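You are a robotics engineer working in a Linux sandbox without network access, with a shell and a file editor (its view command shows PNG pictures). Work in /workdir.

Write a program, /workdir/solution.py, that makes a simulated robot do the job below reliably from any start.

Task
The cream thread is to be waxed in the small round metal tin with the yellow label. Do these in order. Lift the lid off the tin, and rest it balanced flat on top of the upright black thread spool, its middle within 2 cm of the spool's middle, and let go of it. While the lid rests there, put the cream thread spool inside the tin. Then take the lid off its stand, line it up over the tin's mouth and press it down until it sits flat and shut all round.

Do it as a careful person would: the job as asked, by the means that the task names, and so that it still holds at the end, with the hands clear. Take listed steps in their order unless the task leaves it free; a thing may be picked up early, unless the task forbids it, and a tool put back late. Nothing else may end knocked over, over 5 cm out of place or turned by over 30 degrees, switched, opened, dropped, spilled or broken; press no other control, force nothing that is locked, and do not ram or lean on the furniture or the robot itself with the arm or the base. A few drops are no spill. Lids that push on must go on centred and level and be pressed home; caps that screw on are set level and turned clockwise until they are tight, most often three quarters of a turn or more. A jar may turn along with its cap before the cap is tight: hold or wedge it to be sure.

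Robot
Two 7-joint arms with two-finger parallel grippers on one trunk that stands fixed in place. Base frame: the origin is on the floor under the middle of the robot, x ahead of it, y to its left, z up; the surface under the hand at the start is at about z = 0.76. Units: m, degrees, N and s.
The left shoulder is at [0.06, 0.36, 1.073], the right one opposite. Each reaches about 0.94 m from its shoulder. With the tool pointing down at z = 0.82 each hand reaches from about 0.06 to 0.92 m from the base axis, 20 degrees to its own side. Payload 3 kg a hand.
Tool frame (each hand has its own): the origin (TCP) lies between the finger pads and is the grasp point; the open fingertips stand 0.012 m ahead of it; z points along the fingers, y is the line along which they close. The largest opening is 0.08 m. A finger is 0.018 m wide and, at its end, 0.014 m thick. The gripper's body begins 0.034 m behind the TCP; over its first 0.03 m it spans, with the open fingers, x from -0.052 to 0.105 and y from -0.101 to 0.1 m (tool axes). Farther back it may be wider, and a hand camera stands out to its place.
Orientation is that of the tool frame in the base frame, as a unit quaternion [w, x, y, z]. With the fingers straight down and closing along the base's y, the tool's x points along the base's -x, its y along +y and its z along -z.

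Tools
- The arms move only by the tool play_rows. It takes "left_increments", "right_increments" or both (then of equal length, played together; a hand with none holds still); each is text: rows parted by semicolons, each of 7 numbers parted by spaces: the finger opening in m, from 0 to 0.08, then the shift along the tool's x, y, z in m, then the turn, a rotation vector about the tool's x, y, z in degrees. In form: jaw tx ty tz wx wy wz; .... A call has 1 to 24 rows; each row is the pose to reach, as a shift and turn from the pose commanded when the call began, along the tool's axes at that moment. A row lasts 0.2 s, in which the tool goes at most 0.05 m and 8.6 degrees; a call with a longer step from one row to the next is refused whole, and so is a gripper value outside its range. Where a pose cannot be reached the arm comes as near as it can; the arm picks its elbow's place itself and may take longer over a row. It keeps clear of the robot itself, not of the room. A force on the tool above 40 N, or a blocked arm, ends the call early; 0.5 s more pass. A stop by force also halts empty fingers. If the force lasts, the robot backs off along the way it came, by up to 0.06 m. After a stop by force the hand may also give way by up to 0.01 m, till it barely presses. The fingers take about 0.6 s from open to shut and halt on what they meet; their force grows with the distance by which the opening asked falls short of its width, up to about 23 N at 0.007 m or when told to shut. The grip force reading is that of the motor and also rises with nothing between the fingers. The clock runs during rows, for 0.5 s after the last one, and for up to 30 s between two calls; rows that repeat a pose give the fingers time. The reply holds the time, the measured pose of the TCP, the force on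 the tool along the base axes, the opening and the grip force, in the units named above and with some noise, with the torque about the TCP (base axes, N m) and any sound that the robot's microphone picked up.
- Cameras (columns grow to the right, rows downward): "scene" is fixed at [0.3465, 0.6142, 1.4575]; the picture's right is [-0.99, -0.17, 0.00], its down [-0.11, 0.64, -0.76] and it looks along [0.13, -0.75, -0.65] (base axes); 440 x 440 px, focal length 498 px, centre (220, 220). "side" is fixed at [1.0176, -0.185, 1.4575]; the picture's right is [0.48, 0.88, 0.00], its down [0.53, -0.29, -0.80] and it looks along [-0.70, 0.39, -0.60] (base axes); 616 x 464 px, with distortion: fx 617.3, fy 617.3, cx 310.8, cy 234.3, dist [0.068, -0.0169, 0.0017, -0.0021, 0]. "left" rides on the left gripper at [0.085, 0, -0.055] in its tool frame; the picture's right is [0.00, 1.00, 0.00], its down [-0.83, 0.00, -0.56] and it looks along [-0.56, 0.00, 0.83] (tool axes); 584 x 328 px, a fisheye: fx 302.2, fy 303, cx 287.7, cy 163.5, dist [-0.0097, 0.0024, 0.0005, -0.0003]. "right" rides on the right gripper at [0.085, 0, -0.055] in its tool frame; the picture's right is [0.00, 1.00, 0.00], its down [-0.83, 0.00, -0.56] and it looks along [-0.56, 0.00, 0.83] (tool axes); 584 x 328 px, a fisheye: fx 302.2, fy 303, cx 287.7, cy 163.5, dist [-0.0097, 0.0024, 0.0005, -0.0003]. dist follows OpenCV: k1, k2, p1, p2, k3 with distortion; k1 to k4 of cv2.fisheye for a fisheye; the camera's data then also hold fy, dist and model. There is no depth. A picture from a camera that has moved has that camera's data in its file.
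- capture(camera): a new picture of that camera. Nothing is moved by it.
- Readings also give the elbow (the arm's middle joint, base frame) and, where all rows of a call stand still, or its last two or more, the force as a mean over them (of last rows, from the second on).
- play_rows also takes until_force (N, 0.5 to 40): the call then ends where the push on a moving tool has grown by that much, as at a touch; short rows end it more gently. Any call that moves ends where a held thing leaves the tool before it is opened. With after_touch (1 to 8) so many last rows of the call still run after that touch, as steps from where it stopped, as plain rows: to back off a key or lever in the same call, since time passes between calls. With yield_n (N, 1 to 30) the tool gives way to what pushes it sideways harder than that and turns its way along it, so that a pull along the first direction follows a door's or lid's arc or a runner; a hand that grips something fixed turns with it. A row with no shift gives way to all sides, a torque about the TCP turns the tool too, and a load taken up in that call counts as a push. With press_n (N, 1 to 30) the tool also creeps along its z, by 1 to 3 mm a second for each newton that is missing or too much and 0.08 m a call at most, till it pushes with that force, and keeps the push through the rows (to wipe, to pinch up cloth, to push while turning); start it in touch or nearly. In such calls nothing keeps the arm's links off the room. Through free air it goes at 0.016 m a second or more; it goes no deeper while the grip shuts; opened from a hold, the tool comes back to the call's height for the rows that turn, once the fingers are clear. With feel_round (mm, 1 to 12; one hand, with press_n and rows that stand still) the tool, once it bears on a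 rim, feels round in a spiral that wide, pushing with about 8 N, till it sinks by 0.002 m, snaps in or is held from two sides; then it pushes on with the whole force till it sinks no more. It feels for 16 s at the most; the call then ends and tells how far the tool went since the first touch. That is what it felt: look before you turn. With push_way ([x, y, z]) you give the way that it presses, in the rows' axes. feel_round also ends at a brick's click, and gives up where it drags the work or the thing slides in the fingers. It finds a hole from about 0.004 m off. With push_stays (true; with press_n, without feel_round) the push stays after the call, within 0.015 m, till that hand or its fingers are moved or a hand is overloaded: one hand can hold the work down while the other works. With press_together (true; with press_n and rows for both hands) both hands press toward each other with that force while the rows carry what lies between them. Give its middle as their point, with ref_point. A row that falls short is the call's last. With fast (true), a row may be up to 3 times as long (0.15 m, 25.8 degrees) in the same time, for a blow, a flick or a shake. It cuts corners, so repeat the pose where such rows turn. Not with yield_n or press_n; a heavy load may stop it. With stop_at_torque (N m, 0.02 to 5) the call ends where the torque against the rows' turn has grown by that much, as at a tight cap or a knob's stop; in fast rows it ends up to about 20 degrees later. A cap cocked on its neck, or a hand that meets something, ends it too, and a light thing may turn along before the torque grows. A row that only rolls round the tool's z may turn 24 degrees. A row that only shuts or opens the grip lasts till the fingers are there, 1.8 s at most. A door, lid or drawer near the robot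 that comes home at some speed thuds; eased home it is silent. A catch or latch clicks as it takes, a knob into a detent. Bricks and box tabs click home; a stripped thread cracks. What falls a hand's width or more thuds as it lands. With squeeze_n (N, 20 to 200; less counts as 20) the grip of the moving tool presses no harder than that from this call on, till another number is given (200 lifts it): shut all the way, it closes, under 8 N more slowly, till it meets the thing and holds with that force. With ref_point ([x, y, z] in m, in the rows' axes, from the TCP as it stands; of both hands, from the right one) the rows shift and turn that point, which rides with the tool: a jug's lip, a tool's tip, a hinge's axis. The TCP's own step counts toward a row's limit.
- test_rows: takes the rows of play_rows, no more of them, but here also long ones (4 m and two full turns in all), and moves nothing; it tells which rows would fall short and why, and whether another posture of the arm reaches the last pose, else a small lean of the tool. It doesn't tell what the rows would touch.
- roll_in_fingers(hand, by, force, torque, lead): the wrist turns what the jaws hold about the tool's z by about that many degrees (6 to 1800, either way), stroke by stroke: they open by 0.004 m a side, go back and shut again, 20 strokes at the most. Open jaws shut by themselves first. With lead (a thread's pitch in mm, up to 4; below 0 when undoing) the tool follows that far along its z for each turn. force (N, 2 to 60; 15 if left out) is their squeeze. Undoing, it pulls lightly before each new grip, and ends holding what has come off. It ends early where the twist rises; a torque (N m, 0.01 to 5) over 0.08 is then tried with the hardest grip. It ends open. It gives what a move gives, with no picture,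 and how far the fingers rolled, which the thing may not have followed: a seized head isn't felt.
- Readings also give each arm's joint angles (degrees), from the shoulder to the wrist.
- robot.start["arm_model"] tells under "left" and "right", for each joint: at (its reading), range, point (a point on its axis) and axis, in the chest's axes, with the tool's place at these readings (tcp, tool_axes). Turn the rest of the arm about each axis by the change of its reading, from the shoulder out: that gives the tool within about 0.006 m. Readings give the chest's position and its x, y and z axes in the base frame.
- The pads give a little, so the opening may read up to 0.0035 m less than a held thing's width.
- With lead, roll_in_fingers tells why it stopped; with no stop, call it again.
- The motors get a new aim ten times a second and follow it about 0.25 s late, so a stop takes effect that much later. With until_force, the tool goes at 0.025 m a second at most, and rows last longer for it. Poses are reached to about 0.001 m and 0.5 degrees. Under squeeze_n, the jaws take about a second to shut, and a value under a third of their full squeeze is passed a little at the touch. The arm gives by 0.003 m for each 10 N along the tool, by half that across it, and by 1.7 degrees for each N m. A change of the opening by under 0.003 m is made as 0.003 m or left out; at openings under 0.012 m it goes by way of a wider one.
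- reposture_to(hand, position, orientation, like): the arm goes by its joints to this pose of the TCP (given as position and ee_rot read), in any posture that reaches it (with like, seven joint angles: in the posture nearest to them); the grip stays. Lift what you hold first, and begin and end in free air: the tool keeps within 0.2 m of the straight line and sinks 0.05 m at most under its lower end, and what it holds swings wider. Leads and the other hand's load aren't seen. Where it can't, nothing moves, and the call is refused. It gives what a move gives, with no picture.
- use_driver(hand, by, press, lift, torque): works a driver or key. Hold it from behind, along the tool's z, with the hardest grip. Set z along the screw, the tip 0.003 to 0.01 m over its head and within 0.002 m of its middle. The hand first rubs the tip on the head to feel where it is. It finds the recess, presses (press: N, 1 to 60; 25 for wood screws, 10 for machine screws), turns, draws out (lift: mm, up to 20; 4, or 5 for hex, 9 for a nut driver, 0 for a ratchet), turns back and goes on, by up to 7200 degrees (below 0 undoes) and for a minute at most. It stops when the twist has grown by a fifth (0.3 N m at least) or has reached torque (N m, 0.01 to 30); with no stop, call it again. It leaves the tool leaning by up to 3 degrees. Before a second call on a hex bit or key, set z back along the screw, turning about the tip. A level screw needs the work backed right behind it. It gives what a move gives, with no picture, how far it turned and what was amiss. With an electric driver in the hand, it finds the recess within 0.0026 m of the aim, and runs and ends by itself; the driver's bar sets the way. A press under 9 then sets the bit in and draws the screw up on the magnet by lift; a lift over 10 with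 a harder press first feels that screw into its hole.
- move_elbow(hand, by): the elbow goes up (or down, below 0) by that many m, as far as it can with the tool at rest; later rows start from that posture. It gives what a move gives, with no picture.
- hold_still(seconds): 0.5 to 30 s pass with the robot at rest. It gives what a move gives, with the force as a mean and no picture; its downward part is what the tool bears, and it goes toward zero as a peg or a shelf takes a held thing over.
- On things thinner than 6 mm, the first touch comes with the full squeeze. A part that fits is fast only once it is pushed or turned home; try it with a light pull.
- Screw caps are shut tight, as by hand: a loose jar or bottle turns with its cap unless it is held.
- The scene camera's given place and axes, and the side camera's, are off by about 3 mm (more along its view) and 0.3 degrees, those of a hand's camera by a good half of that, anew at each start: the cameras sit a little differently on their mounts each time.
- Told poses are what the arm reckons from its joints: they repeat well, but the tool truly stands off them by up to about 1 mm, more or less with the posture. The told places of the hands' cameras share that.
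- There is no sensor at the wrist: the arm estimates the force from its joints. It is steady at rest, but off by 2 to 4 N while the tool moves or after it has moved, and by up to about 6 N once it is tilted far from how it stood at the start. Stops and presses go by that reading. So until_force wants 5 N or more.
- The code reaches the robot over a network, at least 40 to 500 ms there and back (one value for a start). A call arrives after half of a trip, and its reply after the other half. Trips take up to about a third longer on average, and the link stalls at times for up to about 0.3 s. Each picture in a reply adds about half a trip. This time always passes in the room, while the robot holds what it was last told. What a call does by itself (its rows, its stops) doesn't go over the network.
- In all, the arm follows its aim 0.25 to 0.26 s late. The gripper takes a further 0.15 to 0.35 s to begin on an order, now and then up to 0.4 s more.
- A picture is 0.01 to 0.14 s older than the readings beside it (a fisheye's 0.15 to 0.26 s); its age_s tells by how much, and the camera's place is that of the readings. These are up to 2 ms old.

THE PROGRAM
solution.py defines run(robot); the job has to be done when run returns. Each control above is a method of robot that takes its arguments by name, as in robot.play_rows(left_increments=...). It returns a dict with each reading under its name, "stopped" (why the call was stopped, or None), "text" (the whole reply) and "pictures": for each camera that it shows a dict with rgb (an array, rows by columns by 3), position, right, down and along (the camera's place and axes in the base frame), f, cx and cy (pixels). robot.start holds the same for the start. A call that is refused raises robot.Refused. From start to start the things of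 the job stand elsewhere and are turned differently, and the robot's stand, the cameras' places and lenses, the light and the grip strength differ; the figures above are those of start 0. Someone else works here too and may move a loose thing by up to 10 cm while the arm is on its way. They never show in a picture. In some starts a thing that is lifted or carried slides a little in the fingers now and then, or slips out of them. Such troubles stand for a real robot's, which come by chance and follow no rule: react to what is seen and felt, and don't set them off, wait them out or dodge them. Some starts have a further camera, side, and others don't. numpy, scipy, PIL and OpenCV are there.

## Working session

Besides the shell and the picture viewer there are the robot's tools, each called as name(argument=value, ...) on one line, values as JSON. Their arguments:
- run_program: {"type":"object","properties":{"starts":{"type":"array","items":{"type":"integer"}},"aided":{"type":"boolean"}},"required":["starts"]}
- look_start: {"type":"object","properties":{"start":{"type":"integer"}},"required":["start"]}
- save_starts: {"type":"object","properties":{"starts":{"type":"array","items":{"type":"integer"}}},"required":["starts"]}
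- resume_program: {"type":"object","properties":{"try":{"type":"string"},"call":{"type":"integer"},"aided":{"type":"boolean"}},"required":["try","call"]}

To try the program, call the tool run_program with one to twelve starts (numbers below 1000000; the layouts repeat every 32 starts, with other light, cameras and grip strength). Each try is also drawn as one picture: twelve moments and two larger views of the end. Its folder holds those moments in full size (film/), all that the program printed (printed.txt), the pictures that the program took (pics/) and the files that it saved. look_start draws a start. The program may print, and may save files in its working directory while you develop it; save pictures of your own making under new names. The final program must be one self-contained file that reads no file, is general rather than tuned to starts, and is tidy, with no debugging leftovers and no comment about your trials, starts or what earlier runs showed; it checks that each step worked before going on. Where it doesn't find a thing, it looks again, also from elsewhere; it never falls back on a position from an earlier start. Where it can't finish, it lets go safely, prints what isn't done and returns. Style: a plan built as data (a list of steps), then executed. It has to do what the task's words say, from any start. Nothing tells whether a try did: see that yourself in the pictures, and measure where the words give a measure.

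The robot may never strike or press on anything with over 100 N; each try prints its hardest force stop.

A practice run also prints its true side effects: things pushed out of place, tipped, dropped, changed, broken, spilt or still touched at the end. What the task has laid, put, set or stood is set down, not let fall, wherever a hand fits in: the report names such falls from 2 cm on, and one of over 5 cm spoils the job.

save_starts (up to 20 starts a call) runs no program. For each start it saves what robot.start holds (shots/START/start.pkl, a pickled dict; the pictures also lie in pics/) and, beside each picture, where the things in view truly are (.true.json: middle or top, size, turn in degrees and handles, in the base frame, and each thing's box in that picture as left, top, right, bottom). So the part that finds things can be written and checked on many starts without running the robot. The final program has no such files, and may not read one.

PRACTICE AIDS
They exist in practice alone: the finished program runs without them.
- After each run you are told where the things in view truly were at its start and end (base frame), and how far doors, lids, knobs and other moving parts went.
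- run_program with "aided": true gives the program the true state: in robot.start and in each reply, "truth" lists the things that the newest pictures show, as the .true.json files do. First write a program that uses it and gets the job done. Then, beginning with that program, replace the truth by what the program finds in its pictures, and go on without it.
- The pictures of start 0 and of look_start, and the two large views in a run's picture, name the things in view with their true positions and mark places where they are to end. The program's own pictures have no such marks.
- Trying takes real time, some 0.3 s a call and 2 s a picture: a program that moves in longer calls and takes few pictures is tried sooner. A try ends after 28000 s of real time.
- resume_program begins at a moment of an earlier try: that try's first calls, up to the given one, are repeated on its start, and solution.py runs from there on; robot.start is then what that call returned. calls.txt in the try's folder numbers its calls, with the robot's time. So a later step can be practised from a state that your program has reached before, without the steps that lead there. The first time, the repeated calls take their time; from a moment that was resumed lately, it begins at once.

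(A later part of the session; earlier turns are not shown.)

run_program(starts=[20,21,22,23,24,25,26,27,28,29,30,31], aided=false)

```text
start 20: the program ran to its end; ended at 292 s after 196 calls; force stops 0; side effects: none; picture: runs/043_start20/film.png
truly, at the start (base frame, m): small wax polish tin middle [0.242, -0.089, 0.795], turned -11.0 degrees; lid middle [0.242, -0.089, 0.833], turned -11.0 degrees; thread spool middle [0.375, 0.207, 0.781], turned -154.0 degrees; thread spool middle [0.455, -0.144, 0.781], turned -2.0 degrees; lamp shade middle [0.862, 0.163, 1.183], turned to -0.0 degrees (shut 0.0, open 50.0); vice jaw middle [0.57, -0.368, 0.815], slid to 0.0 (shut 0.0, open 0.012); barred wing feather middle [0.619, 0.286, 0.764], turned -21.0 degrees; speckled pheasant feather middle [0.641, 0.297, 0.763], turned -11.0 degrees; white goose feather middle [0.63, 0.104, 0.77], turned -1.0 degrees; tan downy feather middle [0.646, 0.312, 0.764], turned -12.0 degrees; small pointed feather middle [0.708, 0.279, 0.761], turned -127.0 degrees; waste quill stub middle [0.512, -0.228, 0.766], turned -105.0 degrees; tin scrap dish middle [0.53, -0.22, 0.772], turned -90.0 degrees; grey goose feather middle [0.677, 0.311, 0.762], turned 39.0 degrees; vice screw middle [0.57, -0.447, 0.812], turned to 0.0 degrees (shut 0.0, open 1440.0); small mottled feather middle [0.69, 0.302, 0.76], turned 26.0 degrees
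truly, at the end (base frame, m): small wax polish tin middle [0.244, -0.089, 0.795], turned -11.0 degrees; lid middle [0.244, -0.089, 0.833], turned -11.0 degrees; thread spool middle [0.375, 0.207, 0.781], turned -154.0 degrees; thread spool middle [0.455, -0.144, 0.781], turned -2.0 degrees; vice screw middle [0.57, -0.447, 0.812], turned to 0.0 degrees (shut 0.0, open 1440.0); vice jaw middle [0.57, -0.368, 0.815], slid to 0.0 (shut 0.0, open 0.012); dark grey feather middle [0.533, 0.39, 0.763], turned 65.0 degrees; thread spool middle [0.34, 0.3, 0.781], turned -90.0 degrees; thick quill rail middle [0.581, 0.435, 0.762], turned -112.0 degrees; pencil middle [0.575, 0.675, 0.764], turned 3.0 degrees; small spotted feather middle [0.61, 0.425, 0.763], turned 6.0 degrees; straight long quill middle [0.63, 0.402, 0.763], turned 2.0 degrees; curved long quill middle [0.65, 0.441, 0.762], turned -4.0 degrees; plywood gluing jig middle [0.545, 0.785, 0.765], turned -90.0 degrees
truly, parts that move: lamp shade turns from 0 (shut) to 50 (open) degrees: -0 at the start, -0 to -0 on the way, -0 at the end; vice jaw slides from 0 (shut) to 12 (open) mm: 0 at the start, 0 to 0 on the way, 0 at the end; vice screw turns from 0 (shut) to 1440 (open) degrees: 0 at the start, 0 to 0 on the way, 0 at the end
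done: find and gauge the tin
pull the lid loose: reposture_to was refused: it found no way there; nothing moved
pull the lid loose: reposture_to was refused: it found no way there; nothing moved
pull the lid loose: the right hand was stopped: stopped in row 4 (right hand): the arm was blocked; the commanded pose is now the measured one
pull the lid loose: reposture_to was refused: it found no way there; nothing moved
pull the lid loose: the right hand was stopped: stopped in row 8 (right hand): the arm was blocked; the commanded pose is now the measured one
pull the lid loose: reposture_to was refused: it found no way there; nothing moved
pull the lid loose: reposture_to was refused: it found no way there; nothing moved
pull the lid loose: reposture_to was refused: it found no way there; nothing moved
not done: pull the lid loose; rest the lid on the black spool; put the cream spool in the tin; lay the lid on the tin; press the lid shut; take the hands away

start 21: the program ran to its end; ended at 335 s after 195 calls; force stops 0; side effects: none; picture: runs/043_start21/film.png
truly, at the start (base frame, m): small wax polish tin middle [0.264, -0.135, 0.795], turned 18.0 degrees; lid middle [0.264, -0.135, 0.833], turned 18.0 degrees; thread spool middle [0.357, 0.12, 0.781], turned -30.0 degrees; thread spool middle [0.422, -0.257, 0.781], turned -45.0 degrees; vice screw middle [0.57, -0.447, 0.812], turned to 0.0 degrees (shut 0.0, open 1440.0); vice jaw middle [0.57, -0.368, 0.815], slid to 0.0 (shut 0.0, open 0.012); barred tail feather middle [0.634, 0.063, 0.77], turned 0.0 degrees; black-tipped feather middle [0.638, 0.024, 0.769], turned 1.0 degrees; white goose feather middle [0.63, 0.104, 0.77], turned -1.0 degrees; long feather tray middle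 [0.63, 0.065, 0.77], turned -90.0 degrees; art brush middle [0.67, -0.03, 0.765], turned -2.0 degrees; white soaking dish middle [0.545, -0.08, 0.78], turned -90.0 degrees; brown stain pot middle [0.77, -0.07, 0.781], turned -90.0 degrees; sanding block middle [0.655, -0.16, 0.776], turned -80.0 degrees; waste quill stub middle [0.512, -0.228, 0.766], turned -105.0 degrees; waste quill stub middle [0.536, -0.228, 0.766], turned -81.0 degrees
truly, at the end (base frame, m): small wax polish tin middle [0.263, -0.137, 0.795], turned 19.0 degrees; lid middle [0.263, -0.137, 0.833], turned 101.0 degrees; thread spool middle [0.357, 0.12, 0.781], turned -30.0 degrees; thread spool middle [0.263, -0.137, 0.785], turned -45.0 degrees; vice screw middle [0.57, -0.447, 0.812], turned to 0.0 degrees (shut 0.0, open 1440.0); vice jaw middle [0.57, -0.368, 0.815], slid to 0.0 (shut 0.0, open 0.012); dark grey feather middle [0.532, 0.39, 0.763], turned 65.0 degrees; thread spool middle [0.34, 0.3, 0.781], turned -90.0 degrees; thick quill rail middle [0.581, 0.435, 0.762], turned -112.0 degrees; pencil middle [0.575, 0.675, 0.764], turned 3.0 degrees; small spotted feather middle [0.61, 0.425, 0.763], turned 6.0 degrees; pointed clear quill tube middle [0.64, 0.468, 0.762], turned -92.0 degrees; straight long quill middle [0.63, 0.402, 0.763], turned 2.0 degrees; curved long quill middle [0.65, 0.441, 0.762], turned -4.0 degrees
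truly, parts that move: vice screw turns from 0 (shut) to 1440 (open) degrees: 0 at the start, 0 to 0 on the way, 0 at the end; vice jaw slides from 0 (shut) to 12 (open) mm: 0 at the start, 0 to 0 on the way, 0 at the end; sanding disc turns from 0 (shut) to 360 (open) degrees: 0 at the start, 0 to 0 on the way, 0 at the end
done: find and gauge the tin
done: pull the lid loose
done: rest the lid on the black spool
done: put the cream spool in the tin
done: lay the lid on the tin
done: press the lid shut
done: take the hands away

start 22: the program ran to its end; ended at 266 s after 213 calls; force stops 0; side effects: none; picture: runs/043_start22/film.png
truly, at the start (base frame, m): small wax polish tin middle [0.363, -0.041, 0.795], turned -94.0 degrees; lid middle [0.363, -0.041, 0.833], turned -94.0 degrees; thread spool middle [0.408, 0.148, 0.781], turned -109.0 degrees; thread spool middle [0.409, -0.192, 0.781], turned -95.0 degrees; waste quill stub middle [0.524, -0.262, 0.766], turned -93.0 degrees; tin scrap dish middle [0.53, -0.27, 0.772], turned -90.0 degrees; waste quill stub middle [0.512, -0.278, 0.766], turned -105.0 degrees; waste quill stub middle [0.536, -0.278, 0.766], turned -81.0 degrees; waste quill stub middle [0.548, -0.262, 0.766], turned -69.0 degrees; white soaking dish middle [0.545, -0.13, 0.78], turned -90.0 degrees; vice jaw middle [0.57, -0.418, 0.815], slid to 0.0 (shut 0.0, open 0.012); sanding block middle [0.655, -0.21, 0.776], turned -80.0 degrees; wooden stirring stick middle [0.645, -0.315, 0.761], turned -98.0 degrees; barred wing feather middle [0.619, 0.236, 0.764], turned -21.0 degrees; tan downy feather middle [0.645, 0.262, 0.764], turned -12.0 degrees; vice screw middle [0.57, -0.497, 0.812], turned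 to 0.0 degrees (shut 0.0, open 1440.0)
truly, at the end (base frame, m): small wax polish tin middle [0.363, -0.043, 0.795], turned -93.0 degrees; lid middle [0.363, -0.043, 0.833], turned -95.0 degrees; thread spool middle [0.408, 0.148, 0.781], turned -109.0 degrees; thread spool middle [0.363, -0.047, 0.785], turned -95.0 degrees; vice screw middle [0.57, -0.497, 0.812], turned to 0.0 degrees (shut 0.0, open 1440.0); vice jaw middle [0.57, -0.418, 0.815], slid to 0.0 (shut 0.0, open 0.012); pencil middle [0.575, 0.625, 0.764], turned 3.0 degrees; dark grey feather middle [0.532, 0.34, 0.763], turned 65.0 degrees; plywood gluing jig middle [0.545, 0.735, 0.765], turned -90.0 degrees; thick quill rail middle [0.581, 0.385, 0.762], turned -112.0 degrees; thread spool middle [0.34, 0.25, 0.781], turned -90.0 degrees; pointed clear quill tube middle [0.64, 0.418, 0.762], turned -92.0 degrees; small spotted feather middle [0.61, 0.375, 0.763], turned 6.0 degrees; waste quill stub middle [0.536, -0.278, 0.766], turned -81.0 degrees; tin scrap dish middle [0.53, -0.27, 0.772], turned -90.0 degrees; curved long quill middle [0.65, 0.391, 0.762], turned -4.0 degrees
truly, parts that move: vice jaw slides from 0 (shut) to 12 (open) mm: 0 at the start, 0 to 0 on the way, 0 at the end; vice screw turns from 0 (shut) to 1440 (open) degrees: 0 at the start, 0 to 0 on the way, 0 at the end
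done: find and gauge the tin
done: pull the lid loose
done: rest the lid on the black spool
done: put the cream spool in the tin
done: lay the lid on the tin
done: press the lid shut
done: take the hands away

start 23: the program ran to its end; ended at 286 s after 201 calls; force stops 0; side effects: none; picture: runs/043_start23/film.png
truly, at the start (base frame, m): small wax polish tin middle [0.373, 0.014, 0.795], turned 84.0 degrees; lid middle [0.373, 0.014, 0.833], turned 84.0 degrees; thread spool middle [0.424, 0.308, 0.781], turned -141.0 degrees; thread spool middle [0.451, -0.005, 0.781], turned 41.0 degrees; sanding block middle [0.655, -0.11, 0.776], turned -80.0 degrees; vice jaw middle [0.57, -0.318, 0.815], slid to 0.0 (shut 0.0, open 0.012); waste quill stub middle [0.548, -0.162, 0.766], turned -69.0 degrees; tin scrap dish middle [0.53, -0.17, 0.772], turned -90.0 degrees; sanding disc middle [0.782, -0.25, 0.835], turned to 0.0 degrees (shut 0.0, open 360.0); waste quill stub middle [0.536, -0.178, 0.766], turned -81.0 degrees; waste quill stub middle [0.524, -0.162, 0.766], turned -93.0 degrees; waste quill stub middle [0.512, -0.178, 0.766], turned -105.0 degrees; lamp shade middle [0.862, 0.213, 1.183], turned to -0.0 degrees (shut 0.0, open 50.0); wooden stirring stick middle [0.645, -0.215, 0.761], turned -98.0 degrees; white soaking dish middle [0.545, -0.03, 0.78], turned -90.0 degrees; barred wing feather middle [0.619, 0.336, 0.764], turned -21.0 degrees
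truly, at the end (base frame, m): small wax polish tin middle [0.373, 0.013, 0.795], turned 84.0 degrees; lid middle [0.373, 0.013, 0.833], turned 84.0 degrees; thread spool middle [0.424, 0.308, 0.781], turned -141.0 degrees; thread spool middle [0.373, 0.012, 0.785], turned 41.0 degrees; thread spool middle [0.34, 0.35, 0.781], turned -90.0 degrees; vice screw middle [0.57, -0.397, 0.812], turned to 0.0 degrees (shut 0.0, open 1440.0); dark grey feather middle [0.533, 0.44, 0.763], turned 65.0 degrees; thick quill rail middle [0.581, 0.485, 0.762], turned -112.0 degrees; vice jaw middle [0.57, -0.318, 0.815], slid to 0.0 (shut 0.0, open 0.012); small spotted feather middle [0.61, 0.475, 0.763], turned 6.0 degrees; straight long quill middle [0.63, 0.452, 0.763], turned 2.0 degrees; pointed clear quill tube middle [0.64, 0.518, 0.762], turned -92.0 degrees; pencil middle [0.575, 0.725, 0.764], turned 3.0 degrees; curved long quill middle [0.65, 0.491, 0.762], turned -4.0 degrees; thin clear quill tube middle [0.642, 0.449, 0.761], turned -54.0 degrees; white quill offcut middle [0.633, 0.395, 0.762], turned -34.0 degrees
truly, parts that move: vice jaw slides from 0 (shut) to 12 (open) mm: 0 at the start, 0 to 0 on the way, 0 at the end; sanding disc turns from 0 (shut) to 360 (open) degrees: 0 at the start, 0 to 0 on the way, 0 at the end; lamp shade turns from 0 (shut) to 50 (open) degrees: -0 at the start, -0 to -0 on the way, -0 at the end; vice screw turns from 0 (shut) to 1440 (open) degrees: 0 at the start, 0 to 0 on the way, 0 at the end
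done: find and gauge the tin
done: pull the lid loose
done: rest the lid on the black spool
done: put the cream spool in the tin
done: lay the lid on the tin
done: press the lid shut
done: take the hands away

start 24: the program ran to its end; ended at 277 s after 188 calls; force stops 0; side effects: none; picture: runs/043_start24/film.png
truly, at the start (base frame, m): small wax polish tin middle [0.373, -0.181, 0.795], turned 61.0 degrees; lid middle [0.373, -0.181, 0.833], turned 61.0 degrees; thread spool middle [0.453, 0.126, 0.781], turned -26.0 degrees; thread spool middle [0.456, -0.147, 0.781], turned -1.0 degrees; vice jaw middle [0.57, -0.368, 0.815], slid to 0.0 (shut 0.0, open 0.012); vice screw middle [0.57, -0.447, 0.812], turned to 0.0 degrees (shut 0.0, open 1440.0); white soaking dish middle [0.545, -0.08, 0.78], turned -90.0 degrees; tin scrap dish middle [0.53, -0.22, 0.772], turned -90.0 degrees; long feather tray middle [0.63, 0.065, 0.77], turned -90.0 degrees; barred tail feather middle [0.634, 0.063, 0.77], turned 0.0 degrees; sanding disc middle [0.782, -0.3, 0.835], turned to 0.0 degrees (shut 0.0, open 360.0); wooden stirring stick middle [0.645, -0.265, 0.761], turned -98.0 degrees; white goose feather middle [0.63, 0.104, 0.77], turned -1.0 degrees; black-tipped feather middle [0.638, 0.024, 0.769], turned 1.0 degrees; thread spool middle [0.34, 0.3, 0.781], turned -90.0 degrees; sanding block middle [0.655, -0.16, 0.776], turned -80.0 degrees
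truly, at the end (base frame, m): small wax polish tin middle [0.374, -0.181, 0.795], turned 62.0 degrees; lid middle [0.374, -0.181, 0.833], turned 58.0 degrees; thread spool middle [0.453, 0.126, 0.781], turned -27.0 degrees; thread spool middle [0.374, -0.181, 0.785], turned -1.0 degrees; vice screw middle [0.57, -0.447, 0.812], turned to 0.0 degrees (shut 0.0, open 1440.0); vice jaw middle [0.57, -0.368, 0.815], slid to 0.0 (shut 0.0, open 0.012); dark grey feather middle [0.532, 0.39, 0.763], turned 65.0 degrees; thread spool middle [0.34, 0.3, 0.781], turned -90.0 degrees; thick quill rail middle [0.581, 0.435, 0.762], turned -112.0 degrees; small spotted feather middle [0.61, 0.425, 0.763], turned 6.0 degrees; pointed clear quill tube middle [0.64, 0.468, 0.762], turned -92.0 degrees; straight long quill middle [0.63, 0.402, 0.763], turned 2.0 degrees; curved long quill middle [0.65, 0.441, 0.762], turned -4.0 degrees
truly, parts that move: vice jaw slides from 0 (shut) to 12 (open) mm: 0 at the start, 0 to 0 on the way, 0 at the end; vice screw turns from 0 (shut) to 1440 (open) degrees: 0 at the start, 0 to 0 on the way, 0 at the end; sanding disc turns from 0 (shut) to 360 (open) degrees: 0 at the start, 0 to 0 on the way, 0 at the end
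done: find and gauge the tin
done: pull the lid loose
done: rest the lid on the black spool
done: put the cream spool in the tin
done: lay the lid on the tin
done: press the lid shut
done: take the hands away

start 25: the program ran to its end; ended at 308 s after 206 calls; force stops 0; side effects: none; picture: runs/043_start25/film.png
truly, at the start (base frame, m): small wax polish tin middle [0.365, -0.24, 0.795], turned 102.0 degrees; lid middle [0.365, -0.24, 0.833], turned 102.0 degrees; thread spool middle [0.451, 0.155, 0.781], turned 23.0 degrees; thread spool middle [0.38, -0.135, 0.781], turned 138.0 degrees; lamp shade middle [0.862, 0.113, 1.183], turned to -0.0 degrees (shut 0.0, open 50.0); vice jaw middle [0.57, -0.418, 0.815], slid to 0.0 (shut 0.0, open 0.012); barred tail feather middle [0.634, 0.013, 0.77], turned 0.0 degrees; white goose feather middle [0.63, 0.054, 0.77], turned -1.0 degrees; vice screw middle [0.57, -0.497, 0.812], turned to 0.0 degrees (shut 0.0, open 1440.0); black-tipped feather middle [0.638, -0.026, 0.769], turned 1.0 degrees; long feather tray middle [0.63, 0.015, 0.77], turned -90.0 degrees; art brush middle [0.67, -0.08, 0.765], turned -2.0 degrees; white soaking dish middle [0.545, -0.13, 0.78], turned -90.0 degrees; brown stain pot middle [0.77, -0.12, 0.781], turned -90.0 degrees; waste quill stub middle [0.512, -0.278, 0.766], turned -105.0 degrees; barred wing feather middle [0.619, 0.236, 0.764], turned -21.0 degrees
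truly, at the end (base frame, m): small wax polish tin middle [0.365, -0.24, 0.795], turned 103.0 degrees; lid middle [0.365, -0.24, 0.833], turned 102.0 degrees; thread spool middle [0.451, 0.155, 0.781], turned 23.0 degrees; thread spool middle [0.365, -0.24, 0.785], turned 98.0 degrees; vice screw middle [0.57, -0.497, 0.812], turned to 0.0 degrees (shut 0.0, open 1440.0); vice jaw middle [0.57, -0.418, 0.815], slid to 0.0 (shut 0.0, open 0.012); dark grey feather middle [0.532, 0.34, 0.763], turned 65.0 degrees; thick quill rail middle [0.581, 0.385, 0.762], turned -112.0 degrees; thread spool middle [0.34, 0.25, 0.781], turned -90.0 degrees; pointed clear quill tube middle [0.64, 0.418, 0.762], turned -92.0 degrees; small spotted feather middle [0.61, 0.375, 0.763], turned 6.0 degrees; tin scrap dish middle [0.53, -0.27, 0.772], turned -90.0 degrees; curved long quill middle [0.65, 0.391, 0.762], turned -4.0 degrees; straight long quill middle [0.63, 0.352, 0.763], turned 2.0 degrees
truly, parts that move: lamp shade turns from 0 (shut) to 50 (open) degrees: -0 at the start, -0 to -0 on the way, -0 at the end; vice jaw slides from 0 (shut) to 12 (open) mm: 0 at the start, 0 to 0 on the way, 0 at the end; vice screw turns from 0 (shut) to 1440 (open) degrees: 0 at the start, 0 to 0 on the way, 0 at the end; sanding disc turns from 0 (shut) to 360 (open) degrees: 0 at the start, 0 to 0 on the way, 0 at the end
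done: find and gauge the tin
done: pull the lid loose
done: rest the lid on the black spool
done: put the cream spool in the tin
done: lay the lid on the tin
done: press the lid shut
done: take the hands away

start 26: the program ran to its end; ended at 344 s after 234 calls; force stops 0; side effects: none; picture: runs/043_start26/film.png
truly, at the start (base frame, m): small wax polish tin middle [0.275, -0.171, 0.795], turned 172.0 degrees; lid middle [0.275, -0.171, 0.833], turned 172.0 degrees; thread spool middle [0.429, 0.199, 0.781], turned 128.0 degrees; thread spool middle [0.395, -0.104, 0.781], turned -91.0 degrees; vice jaw middle [0.57, -0.368, 0.815], slid to 0.0 (shut 0.0, open 0.012); vice screw middle [0.57, -0.447, 0.812], turned to 0.0 degrees (shut 0.0, open 1440.0); sanding disc middle [0.782, -0.3, 0.835], turned to 0.0 degrees (shut 0.0, open 360.0); waste quill stub middle [0.536, -0.228, 0.766], turned -81.0 degrees; wooden stirring stick middle [0.645, -0.265, 0.761], turned -98.0 degrees; tin scrap dish middle [0.53, -0.22, 0.772], turned -90.0 degrees; waste quill stub middle [0.512, -0.228, 0.766], turned -105.0 degrees; waste quill stub middle [0.548, -0.212, 0.766], turned -69.0 degrees; waste quill stub middle [0.524, -0.212, 0.766], turned -93.0 degrees; sanding block middle [0.655, -0.16, 0.776], turned -80.0 degrees; sander switch middle [0.855, -0.366, 0.783], slid to 0.0 (shut 0.0, open 0.01); white soaking dish middle [0.545, -0.08, 0.78], turned -90.0 degrees
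truly, at the end (base frame, m): small wax polish tin middle [0.274, -0.171, 0.795], turned 171.0 degrees; lid middle [0.274, -0.171, 0.833], turned 163.0 degrees; thread spool middle [0.429, 0.199, 0.781], turned 128.0 degrees; thread spool middle [0.274, -0.171, 0.785], turned -137.0 degrees; vice screw middle [0.57, -0.447, 0.812], turned to 0.0 degrees (shut 0.0, open 1440.0); vice jaw middle [0.57, -0.368, 0.815], slid to 0.0 (shut 0.0, open 0.012); dark grey feather middle [0.533, 0.39, 0.763], turned 65.0 degrees; thread spool middle [0.34, 0.3, 0.781], turned -90.0 degrees; thick quill rail middle [0.581, 0.435, 0.762], turned -112.0 degrees; small spotted feather middle [0.61, 0.425, 0.763], turned 6.0 degrees; straight long quill middle [0.63, 0.402, 0.763], turned 2.0 degrees; curved long quill middle [0.65, 0.441, 0.762], turned -4.0 degrees
truly, parts that move: vice jaw slides from 0 (shut) to 12 (open) mm: 0 at the start, 0 to 0 on the way, 0 at the end; vice screw turns from 0 (shut) to 1440 (open) degrees: 0 at the start, 0 to 0 on the way, 0 at the end; sanding disc turns from 0 (shut) to 360 (open) degrees: 0 at the start, 0 to 0 on the way, 0 at the end; sander switch slides from 0 (shut) to 10 (open) mm: 0 at the start, 0 to 0 on the way, 0 at the end
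done: find and gauge the tin
done: pull the lid loose
rest the lid on the black spool: the lid has slipped out of the fingers
done: rest the lid on the black spool
done: put the cream spool in the tin
done: lay the lid on the tin
done: press the lid shut
done: take the hands away

start 27: the program ran to its end; ended at 204 s after 146 calls; force stops 0; side effects: none; picture: runs/043_start27/film.png
truly, at the start (base frame, m): small wax polish tin middle [0.245, -0.121, 0.795], turned -67.0 degrees; lid middle [0.245, -0.121, 0.833], turned -67.0 degrees; thread spool middle [0.439, 0.176, 0.781], turned 74.0 degrees; thread spool middle [0.368, -0.122, 0.781], turned -84.0 degrees; vice screw middle [0.57, -0.447, 0.812], turned to 0.0 degrees (shut 0.0, open 1440.0); vice jaw middle [0.57, -0.368, 0.815], slid to 0.0 (shut 0.0, open 0.012); white soaking dish middle [0.545, -0.08, 0.78], turned -90.0 degrees; long feather tray middle [0.63, 0.065, 0.77], turned -90.0 degrees; barred tail feather middle [0.634, 0.063, 0.77], turned 0.0 degrees; white goose feather middle [0.63, 0.104, 0.77], turned -1.0 degrees; black-tipped feather middle [0.638, 0.024, 0.769], turned 1.0 degrees; sanding disc middle [0.782, -0.3, 0.835], turned to 0.0 degrees (shut 0.0, open 360.0); thread spool middle [0.34, 0.3, 0.781], turned -90.0 degrees; waste quill stub middle [0.536, -0.228, 0.766], turned -81.0 degrees; wooden stirring stick middle [0.645, -0.265, 0.761], turned -98.0 degrees; tin scrap dish middle [0.53, -0.22, 0.772], turned -90.0 degrees
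truly, at the end (base frame, m): small wax polish tin middle [0.245, -0.121, 0.795], turned -67.0 degrees; lid middle [0.245, -0.121, 0.833], turned -67.0 degrees; thread spool middle [0.439, 0.176, 0.781], turned 74.0 degrees; thread spool middle [0.368, -0.122, 0.781], turned -84.0 degrees; vice screw middle [0.57, -0.447, 0.812], turned to 0.0 degrees (shut 0.0, open 1440.0); vice jaw middle [0.57, -0.368, 0.815], slid to 0.0 (shut 0.0, open 0.012); dark grey feather middle [0.532, 0.39, 0.763], turned 65.0 degrees; thread spool middle [0.34, 0.3, 0.781], turned -90.0 degrees; thick quill rail middle [0.581, 0.435, 0.762], turned -112.0 degrees; pencil middle [0.575, 0.675, 0.764], turned 3.0 degrees; small spotted feather middle [0.61, 0.425, 0.763], turned 6.0 degrees; straight long quill middle [0.63, 0.402, 0.763], turned 2.0 degrees; curved long quill middle [0.65, 0.441, 0.762], turned -4.0 degrees; plywood gluing jig middle [0.545, 0.785, 0.765], turned -90.0 degrees
truly, parts that move: vice screw turns from 0 (shut) to 1440 (open) degrees: 0 at the start, 0 to 0 on the way, 0 at the end; vice jaw slides from 0 (shut) to 12 (open) mm: 0 at the start, 0 to 0 on the way, 0 at the end; sanding disc turns from 0 (shut) to 360 (open) degrees: 0 at the start, 0 to 0 on the way, 0 at the end; lamp shade turns from 0 (shut) to 50 (open) degrees: -0 at the start, -0 to -0 on the way, -0 at the end
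done: find and gauge the tin
pull the lid loose: reposture_to was refused: it found no way there; nothing moved
pull the lid loose: reposture_to was refused: it found no way there; nothing moved
pull the lid loose: reposture_to was refused: it found no way there; nothing moved
pull the lid loose: reposture_to was refused: it found no way there; nothing moved
pull the lid loose: reposture_to was refused: it found no way there; nothing moved
pull the lid loose: reposture_to was refused: it found no way there; nothing moved
pull the lid loose: reposture_to was refused: it found no way there; nothing moved
pull the lid loose: reposture_to was refused: it found no way there; nothing moved
not done: pull the lid loose; rest the lid on the black spool; put the cream spool in the tin; lay the lid on the tin; press the lid shut; take the hands away

start 28: the program ran to its end; ended at 270 s after 196 calls; force stops 0; side effects: none; picture: runs/043_start28/film.png
truly, at the start (base frame, m): small wax polish tin middle [0.41, 0.0, 0.795], turned -35.0 degrees; lid middle [0.41, 0.0, 0.833], turned -35.0 degrees; thread spool middle [0.412, 0.222, 0.781], turned -152.0 degrees; thread spool middle [0.485, -0.108, 0.781], turned 166.0 degrees; vice jaw middle [0.62, -0.368, 0.815], slid to 0.0 (shut 0.0, open 0.012); tin scrap dish middle [0.58, -0.22, 0.772], turned -90.0 degrees; waste quill stub middle [0.562, -0.228, 0.766], turned -105.0 degrees; waste quill stub middle [0.586, -0.228, 0.766], turned -81.0 degrees; waste quill stub middle [0.574, -0.212, 0.766], turned -93.0 degrees; waste quill stub middle [0.598, -0.212, 0.766], turned -69.0 degrees; barred wing feather middle [0.669, 0.286, 0.764], turned -21.0 degrees; tan downy feather middle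 [0.696, 0.312, 0.764], turned -12.0 degrees; vice screw middle [0.62, -0.447, 0.812], turned to 0.0 degrees (shut 0.0, open 1440.0); speckled pheasant feather middle [0.691, 0.297, 0.763], turned -11.0 degrees; dark grey feather middle [0.583, 0.39, 0.763], turned 65.0 degrees; grey goose feather middle [0.727, 0.311, 0.762], turned 39.0 degrees
truly, at the end (base frame, m): small wax polish tin middle [0.41, -0.001, 0.795], turned -36.0 degrees; lid middle [0.41, -0.001, 0.833], turned -36.0 degrees; thread spool middle [0.412, 0.222, 0.781], turned -152.0 degrees; thread spool middle [0.411, 0.0, 0.785], turned 174.0 degrees; vice screw middle [0.62, -0.447, 0.812], turned to 0.0 degrees (shut 0.0, open 1440.0); thread spool middle [0.39, 0.3, 0.781], turned -90.0 degrees; vice jaw middle [0.62, -0.368, 0.815], slid to 0.0 (shut 0.0, open 0.012); dark grey feather middle [0.583, 0.39, 0.763], turned 65.0 degrees; thick quill rail middle [0.631, 0.435, 0.762], turned -112.0 degrees; pencil middle [0.625, 0.675, 0.764], turned 3.0 degrees; small spotted feather middle [0.66, 0.425, 0.763], turned 6.0 degrees; pointed clear quill tube middle [0.69, 0.468, 0.762], turned -92.0 degrees
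truly, parts that move: vice jaw slides from 0 (shut) to 12 (open) mm: 0 at the start, 0 to 0 on the way, 0 at the end; vice screw turns from 0 (shut) to 1440 (open) degrees: 0 at the start, 0 to 0 on the way, 0 at the end
done: find and gauge the tin
done: pull the lid loose
done: rest the lid on the black spool
done: put the cream spool in the tin
done: lay the lid on the tin
done: press the lid shut
done: take the hands away

start 29: the program ran to its end; ended at 321 s after 219 calls; force stops 0; side effects: none; picture: runs/043_start29/film.png
truly, at the start (base frame, m): small wax polish tin middle [0.301, 0.006, 0.795], turned 158.0 degrees; lid middle [0.301, 0.006, 0.833], turned 158.0 degrees; thread spool middle [0.368, 0.214, 0.781], turned -79.0 degrees; thread spool middle [0.409, -0.147, 0.781], turned 88.0 degrees; sanding disc middle [0.782, -0.3, 0.835], turned to 0.0 degrees (shut 0.0, open 360.0); vice jaw middle [0.57, -0.368, 0.815], slid to 0.0 (shut 0.0, open 0.012); sanding block middle [0.655, -0.16, 0.776], turned -80.0 degrees; thread spool middle [0.34, 0.3, 0.781], turned -90.0 degrees; barred wing feather middle [0.619, 0.286, 0.764], turned -21.0 degrees; wooden stirring stick middle [0.645, -0.265, 0.761], turned -98.0 degrees; dark grey feather middle [0.533, 0.39, 0.763], turned 65.0 degrees; waste quill stub middle [0.548, -0.212, 0.766], turned -69.0 degrees; tan downy feather middle [0.646, 0.312, 0.764], turned -12.0 degrees; tin scrap dish middle [0.53, -0.22, 0.772], turned -90.0 degrees; waste quill stub middle [0.536, -0.228, 0.766], turned -81.0 degrees; speckled pheasant feather middle [0.641, 0.297, 0.763], turned -11.0 degrees
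truly, at the end (base frame, m): small wax polish tin middle [0.301, 0.006, 0.795], turned 158.0 degrees; lid middle [0.301, 0.006, 0.833], turned 158.0 degrees; thread spool middle [0.368, 0.214, 0.781], turned -79.0 degrees; thread spool middle [0.301, 0.006, 0.785], turned 88.0 degrees; vice screw middle [0.57, -0.447, 0.812], turned to 0.0 degrees (shut 0.0, open 1440.0); vice jaw middle [0.57, -0.368, 0.815], slid to 0.0 (shut 0.0, open 0.012); dark grey feather middle [0.533, 0.39, 0.763], turned 65.0 degrees; thread spool middle [0.34, 0.3, 0.781], turned -90.0 degrees; thick quill rail middle [0.581, 0.435, 0.762], turned -112.0 degrees; pencil middle [0.575, 0.675, 0.764], turned 3.0 degrees; small spotted feather middle [0.61, 0.425, 0.763], turned 6.0 degrees; pointed clear quill tube middle [0.64, 0.468, 0.762], turned -92.0 degrees; straight long quill middle [0.63, 0.402, 0.763], turned 2.0 degrees; curved long quill middle [0.65, 0.441, 0.762], turned -4.0 degrees; plywood gluing jig middle [0.545, 0.785, 0.765], turned -90.0 degrees
truly, parts that move: sanding disc turns from 0 (shut) to 360 (open) degrees: 0 at the start, 0 to 0 on the way, 0 at the end; vice jaw slides from 0 (shut) to 12 (open) mm: 0 at the start, 0 to 0 on the way, 0 at the end; vice screw turns from 0 (shut) to 1440 (open) degrees: 0 at the start, 0 to 0 on the way, 0 at the end
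done: find and gauge the tin
done: pull the lid loose
done: rest the lid on the black spool
done: put the cream spool in the tin
done: lay the lid on the tin
done: press the lid shut
done: take the hands away

start 30: the program ran to its end; ended at 352 s after 213 calls; force stops 0; side effects: none; picture: runs/043_start30/film.png
truly, at the start (base frame, m): small wax polish tin middle [0.309, -0.062, 0.795], turned 102.0 degrees; lid middle [0.309, -0.062, 0.833], turned 102.0 degrees; thread spool middle [0.447, 0.261, 0.781], turned -63.0 degrees; thread spool middle [0.441, 0.115, 0.781], turned 49.0 degrees; barred wing feather middle [0.619, 0.336, 0.764], turned -21.0 degrees; speckled pheasant feather middle [0.641, 0.347, 0.763], turned -11.0 degrees; sanding disc middle [0.782, -0.25, 0.835], turned to 0.0 degrees (shut 0.0, open 360.0); white goose feather middle [0.63, 0.154, 0.77], turned -1.0 degrees; tan downy feather middle [0.645, 0.362, 0.764], turned -12.0 degrees; small pointed feather middle [0.707, 0.329, 0.761], turned -127.0 degrees; grey goose feather middle [0.677, 0.361, 0.762], turned 39.0 degrees; small mottled feather middle [0.69, 0.352, 0.76], turned 26.0 degrees; grey down feather middle [0.697, 0.373, 0.764], turned -51.0 degrees; small rust feather middle [0.709, 0.349, 0.76], turned -41.0 degrees; vice jaw middle [0.57, -0.318, 0.815], slid to 0.0 (shut 0.0, open 0.012); barred tail feather middle [0.634, 0.113, 0.77], turned 0.0 degrees
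truly, at the end (base frame, m): small wax polish tin middle [0.308, -0.062, 0.795], turned 102.0 degrees; lid middle [0.308, -0.062, 0.833], turned 91.0 degrees; thread spool middle [0.447, 0.261, 0.781], turned -63.0 degrees; thread spool middle [0.309, -0.062, 0.785], turned 49.0 degrees; thread spool middle [0.34, 0.35, 0.781], turned -90.0 degrees; vice screw middle [0.57, -0.397, 0.812], turned to 0.0 degrees (shut 0.0, open 1440.0); dark grey feather middle [0.532, 0.44, 0.763], turned 65.0 degrees; thick quill rail middle [0.581, 0.485, 0.762], turned -112.0 degrees; vice jaw middle [0.57, -0.318, 0.815], slid to 0.0 (shut 0.0, open 0.012); small spotted feather middle [0.61, 0.475, 0.763], turned 6.0 degrees; straight long quill middle [0.63, 0.452, 0.763], turned 2.0 degrees; pointed clear quill tube middle [0.64, 0.518, 0.762], turned -92.0 degrees; pencil middle [0.575, 0.725, 0.764], turned 3.0 degrees; curved long quill middle [0.65, 0.491, 0.762], turned -4.0 degrees; short quill rail middle [0.657, 0.43, 0.762], turned -92.0 degrees; tan downy feather middle [0.645, 0.362, 0.764], turned -12.0 degrees
truly, parts that move: sanding disc turns from 0 (shut) to 360 (open) degrees: 0 at the start, 0 to 0 on the way, 0 at the end; vice jaw slides from 0 (shut) to 12 (open) mm: 0 at the start, 0 to 0 on the way, 0 at the end; vice screw turns from 0 (shut) to 1440 (open) degrees: 0 at the start, 0 to 0 on the way, 0 at the end
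done: find and gauge the tin
done: pull the lid loose
done: rest the lid on the black spool
done: put the cream spool in the tin
done: lay the lid on the tin
done: press the lid shut
done: take the hands away

start 31: the program ran to its end; ended at 248 s after 189 calls; force stops 0; side effects: none; picture: runs/043_start31/film.png
truly, at the start (base frame, m): small wax polish tin middle [0.409, 0.068, 0.795], turned -111.0 degrees; lid middle [0.409, 0.068, 0.833], turned -111.0 degrees; thread spool middle [0.423, 0.271, 0.781], turned 24.0 degrees; thread spool middle [0.389, -0.072, 0.781], turned 50.0 degrees; thread spool middle [0.34, 0.35, 0.781], turned -90.0 degrees; vice jaw middle [0.57, -0.318, 0.815], slid to 0.0 (shut 0.0, open 0.012); tin scrap dish middle [0.53, -0.17, 0.772], turned -90.0 degrees; waste quill stub middle [0.548, -0.162, 0.766], turned -69.0 degrees; waste quill stub middle [0.536, -0.178, 0.766], turned -81.0 degrees; sanding block middle [0.655, -0.11, 0.776], turned -80.0 degrees; white soaking dish middle [0.545, -0.03, 0.78], turned -90.0 degrees; wooden stirring stick middle [0.645, -0.215, 0.761], turned -98.0 degrees; sanding disc middle [0.782, -0.25, 0.835], turned to 0.0 degrees (shut 0.0, open 360.0); dark grey feather middle [0.532, 0.44, 0.763], turned 65.0 degrees; barred wing feather middle [0.619, 0.336, 0.764], turned -21.0 degrees; vice screw middle [0.57, -0.397, 0.812], turned to 0.0 degrees (shut 0.0, open 1440.0)
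truly, at the end (base frame, m): small wax polish tin middle [0.409, 0.065, 0.795], turned -111.0 degrees; lid middle [0.409, 0.065, 0.833], turned -112.0 degrees; thread spool middle [0.423, 0.271, 0.781], turned 24.0 degrees; thread spool middle [0.409, 0.063, 0.785], turned 20.0 degrees; thread spool middle [0.34, 0.35, 0.781], turned -90.0 degrees; vice screw middle [0.57, -0.397, 0.812], turned to 0.0 degrees (shut 0.0, open 1440.0); dark grey feather middle [0.532, 0.44, 0.763], turned 65.0 degrees; thick quill rail middle [0.581, 0.485, 0.762], turned -112.0 degrees; vice jaw middle [0.57, -0.318, 0.815], slid to 0.0 (shut 0.0, open 0.012); small spotted feather middle [0.61, 0.475, 0.763], turned 6.0 degrees; straight long quill middle [0.63, 0.452, 0.763], turned 2.0 degrees; pointed clear quill tube middle [0.64, 0.518, 0.762], turned -92.0 degrees; curved long quill middle [0.65, 0.491, 0.762], turned -4.0 degrees; thin clear quill tube middle [0.642, 0.449, 0.761], turned -54.0 degrees; short quill rail middle [0.657, 0.43, 0.762], turned -92.0 degrees; tan downy feather middle [0.645, 0.362, 0.764], turned -12.0 degrees
truly, parts that move: vice jaw slides from 0 (shut) to 12 (open) mm: 0 at the start, 0 to 0 on the way, 0 at the end; sanding disc turns from 0 (shut) to 360 (open) degrees: 0 at the start, 0 to 0 on the way, 0 at the end; vice screw turns from 0 (shut) to 1440 (open) degrees: 0 at the start, 0 to 0 on the way, 0 at the end; lamp shade turns from 0 (shut) to 50 (open) degrees: -0 at the start, -0 to -0 on the way, -0 at the end
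done: find and gauge the tin
done: pull the lid loose
done: rest the lid on the black spool
done: put the cream spool in the tin
done: lay the lid on the tin
done: press the lid shut
done: take the hands away
```

```bash
cd /workdir; wc -l runs/043_start20/calls.txt; grep -n -i "reposture\|blocked" runs/043_start20/calls.txt | cut -c1-260 | head -60; ls runs/043_start20 runs/043_start20/film
```

```text
184 runs/043_start20/calls.txt
1:1 2.6 s reposture_to
2:2 5.1 s reposture_to
6:6 10.9 s reposture_to
10:10 14.7 s reposture_to
14:14 22.2 s reposture_to
27:27 38.7 s reposture_to
51:51 66.1 s reposture_to
52:52 70.7 s reposture_to
64:64 85.9 s reposture_to
68:68 97.9 s reposture_to
69:69 101.3 s reposture_to
77:77 112.0 s reposture_to
78:78 112.9 s reposture_to
79:79 115.3 s reposture_to
80:80 118.7 s reposture_to
88:88 129.3 s reposture_to
89:89 135.9 s reposture_to
102:102 156.1 s reposture_to
103:103 159.4 s reposture_to
111:111 170.0 s reposture_to
112:112 170.9 s reposture_to
113:113 173.3 s reposture_to
114:114 176.7 s reposture_to
122:122 187.0 s reposture_to
123:123 192.6 s reposture_to
136:136 213.3 s reposture_to
137:137 216.6 s reposture_to
145:145 227.1 s reposture_to
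146:146 228.0 s reposture_to
147:147 230.5 s reposture_to
148:148 233.8 s reposture_to
156:156 244.4 s reposture_to
157:157 249.5 s reposture_to
169:169 264.1 s reposture_to
173:173 276.1 s reposture_to
174:174 279.4 s reposture_to
182:182 290.0 s reposture_to
183:183 291.0 s reposture_to
184:184 291.9 s reposture_to
runs/043_start20:
calls.txt
film
film.png
pics
printed.txt
solution.py

runs/043_start20/film:
00_0s.png
01_17s.png
02_34s.png
03_58s.png
04_79s.png
05_98s.png
06_115s.png
07_137s.png
08_167s.png
09_208s.png
10_250s.png
11_292s.png
```

View /workdir/runs/043_start20/film.png

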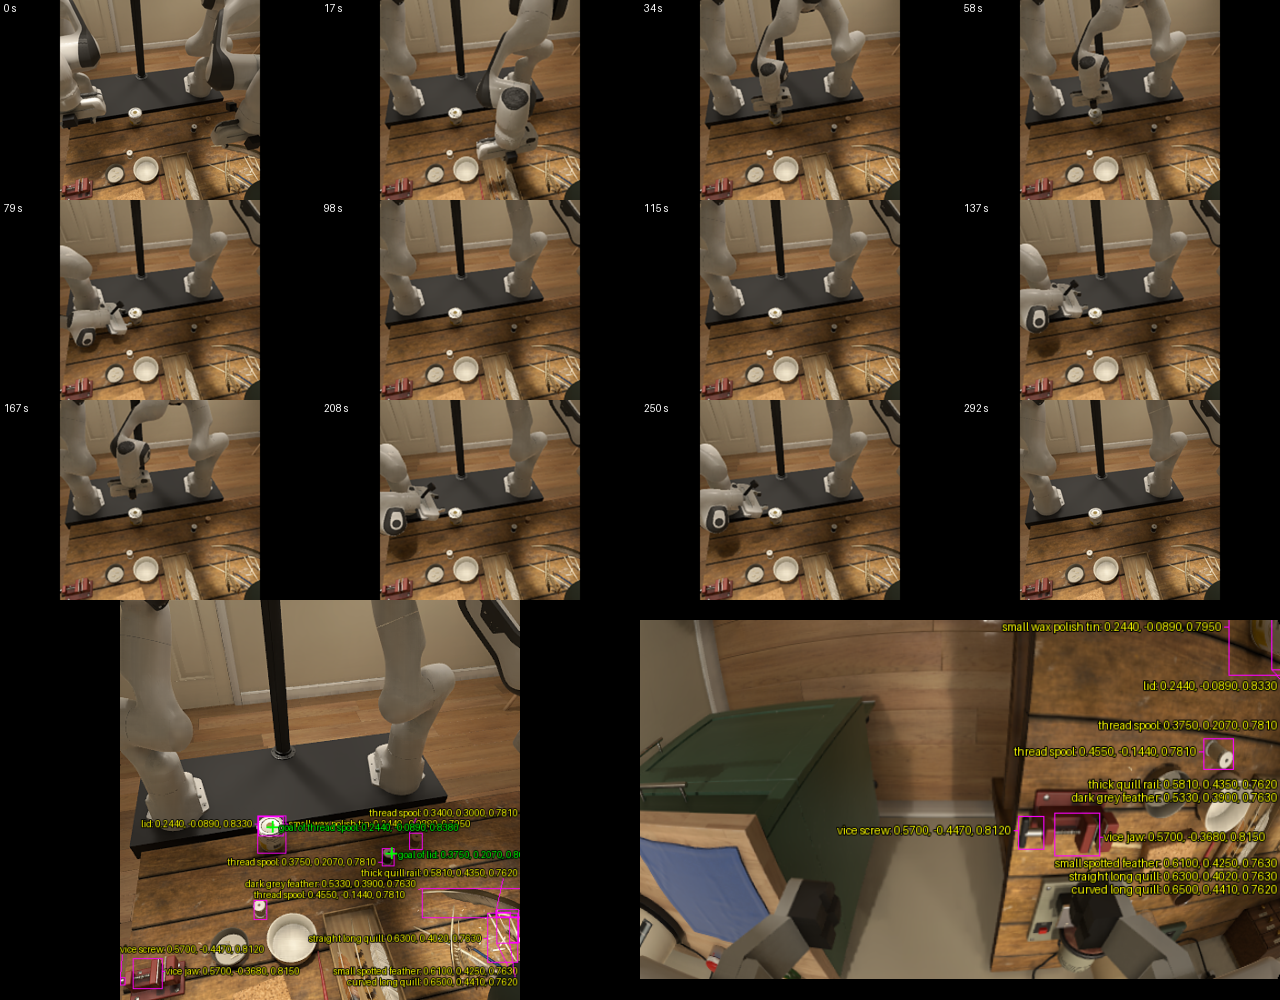

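save_starts(starts=[20,21,22,23,24,25,26,27,28,29,30,31])

```text
shots/20: start.pkl, pics/000_scene.true.json, pics/000_right.true.json, pics/000_left.true.json, pics/000_side.true.json
shots/21: start.pkl, pics/000_scene.true.json, pics/000_right.true.json, pics/000_left.true.json, pics/000_side.true.json
shots/22: start.pkl, pics/000_scene.true.json, pics/000_right.true.json, pics/000_left.true.json, pics/000_side.true.json
shots/23: start.pkl, pics/000_scene.true.json, pics/000_right.true.json, pics/000_left.true.json, pics/000_side.true.json
shots/24: start.pkl, pics/000_scene.true.json, pics/000_right.true.json, pics/000_left.true.json, pics/000_side.true.json
shots/25: start.pkl, pics/000_scene.true.json, pics/000_right.true.json, pics/000_left.true.json, pics/000_side.true.json
shots/26: start.pkl, pics/000_scene.true.json, pics/000_right.true.json, pics/000_left.true.json, pics/000_side.true.json
shots/27: start.pkl, pics/000_scene.true.json, pics/000_right.true.json, pics/000_left.true.json, pics/000_side.true.json
shots/28: start.pkl, pics/000_scene.true.json, pics/000_right.true.json, pics/000_left.true.json, pics/000_side.true.json
shots/29: start.pkl, pics/000_scene.true.json, pics/000_right.true.json, pics/000_left.true.json, pics/000_side.true.json
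shots/30: start.pkl, pics/000_scene.true.json, pics/000_right.true.json, pics/000_left.true.json, pics/000_side.true.json
shots/31: start.pkl, pics/000_scene.true.json, pics/000_right.true.json, pics/000_left.true.json, pics/000_side.true.json
```

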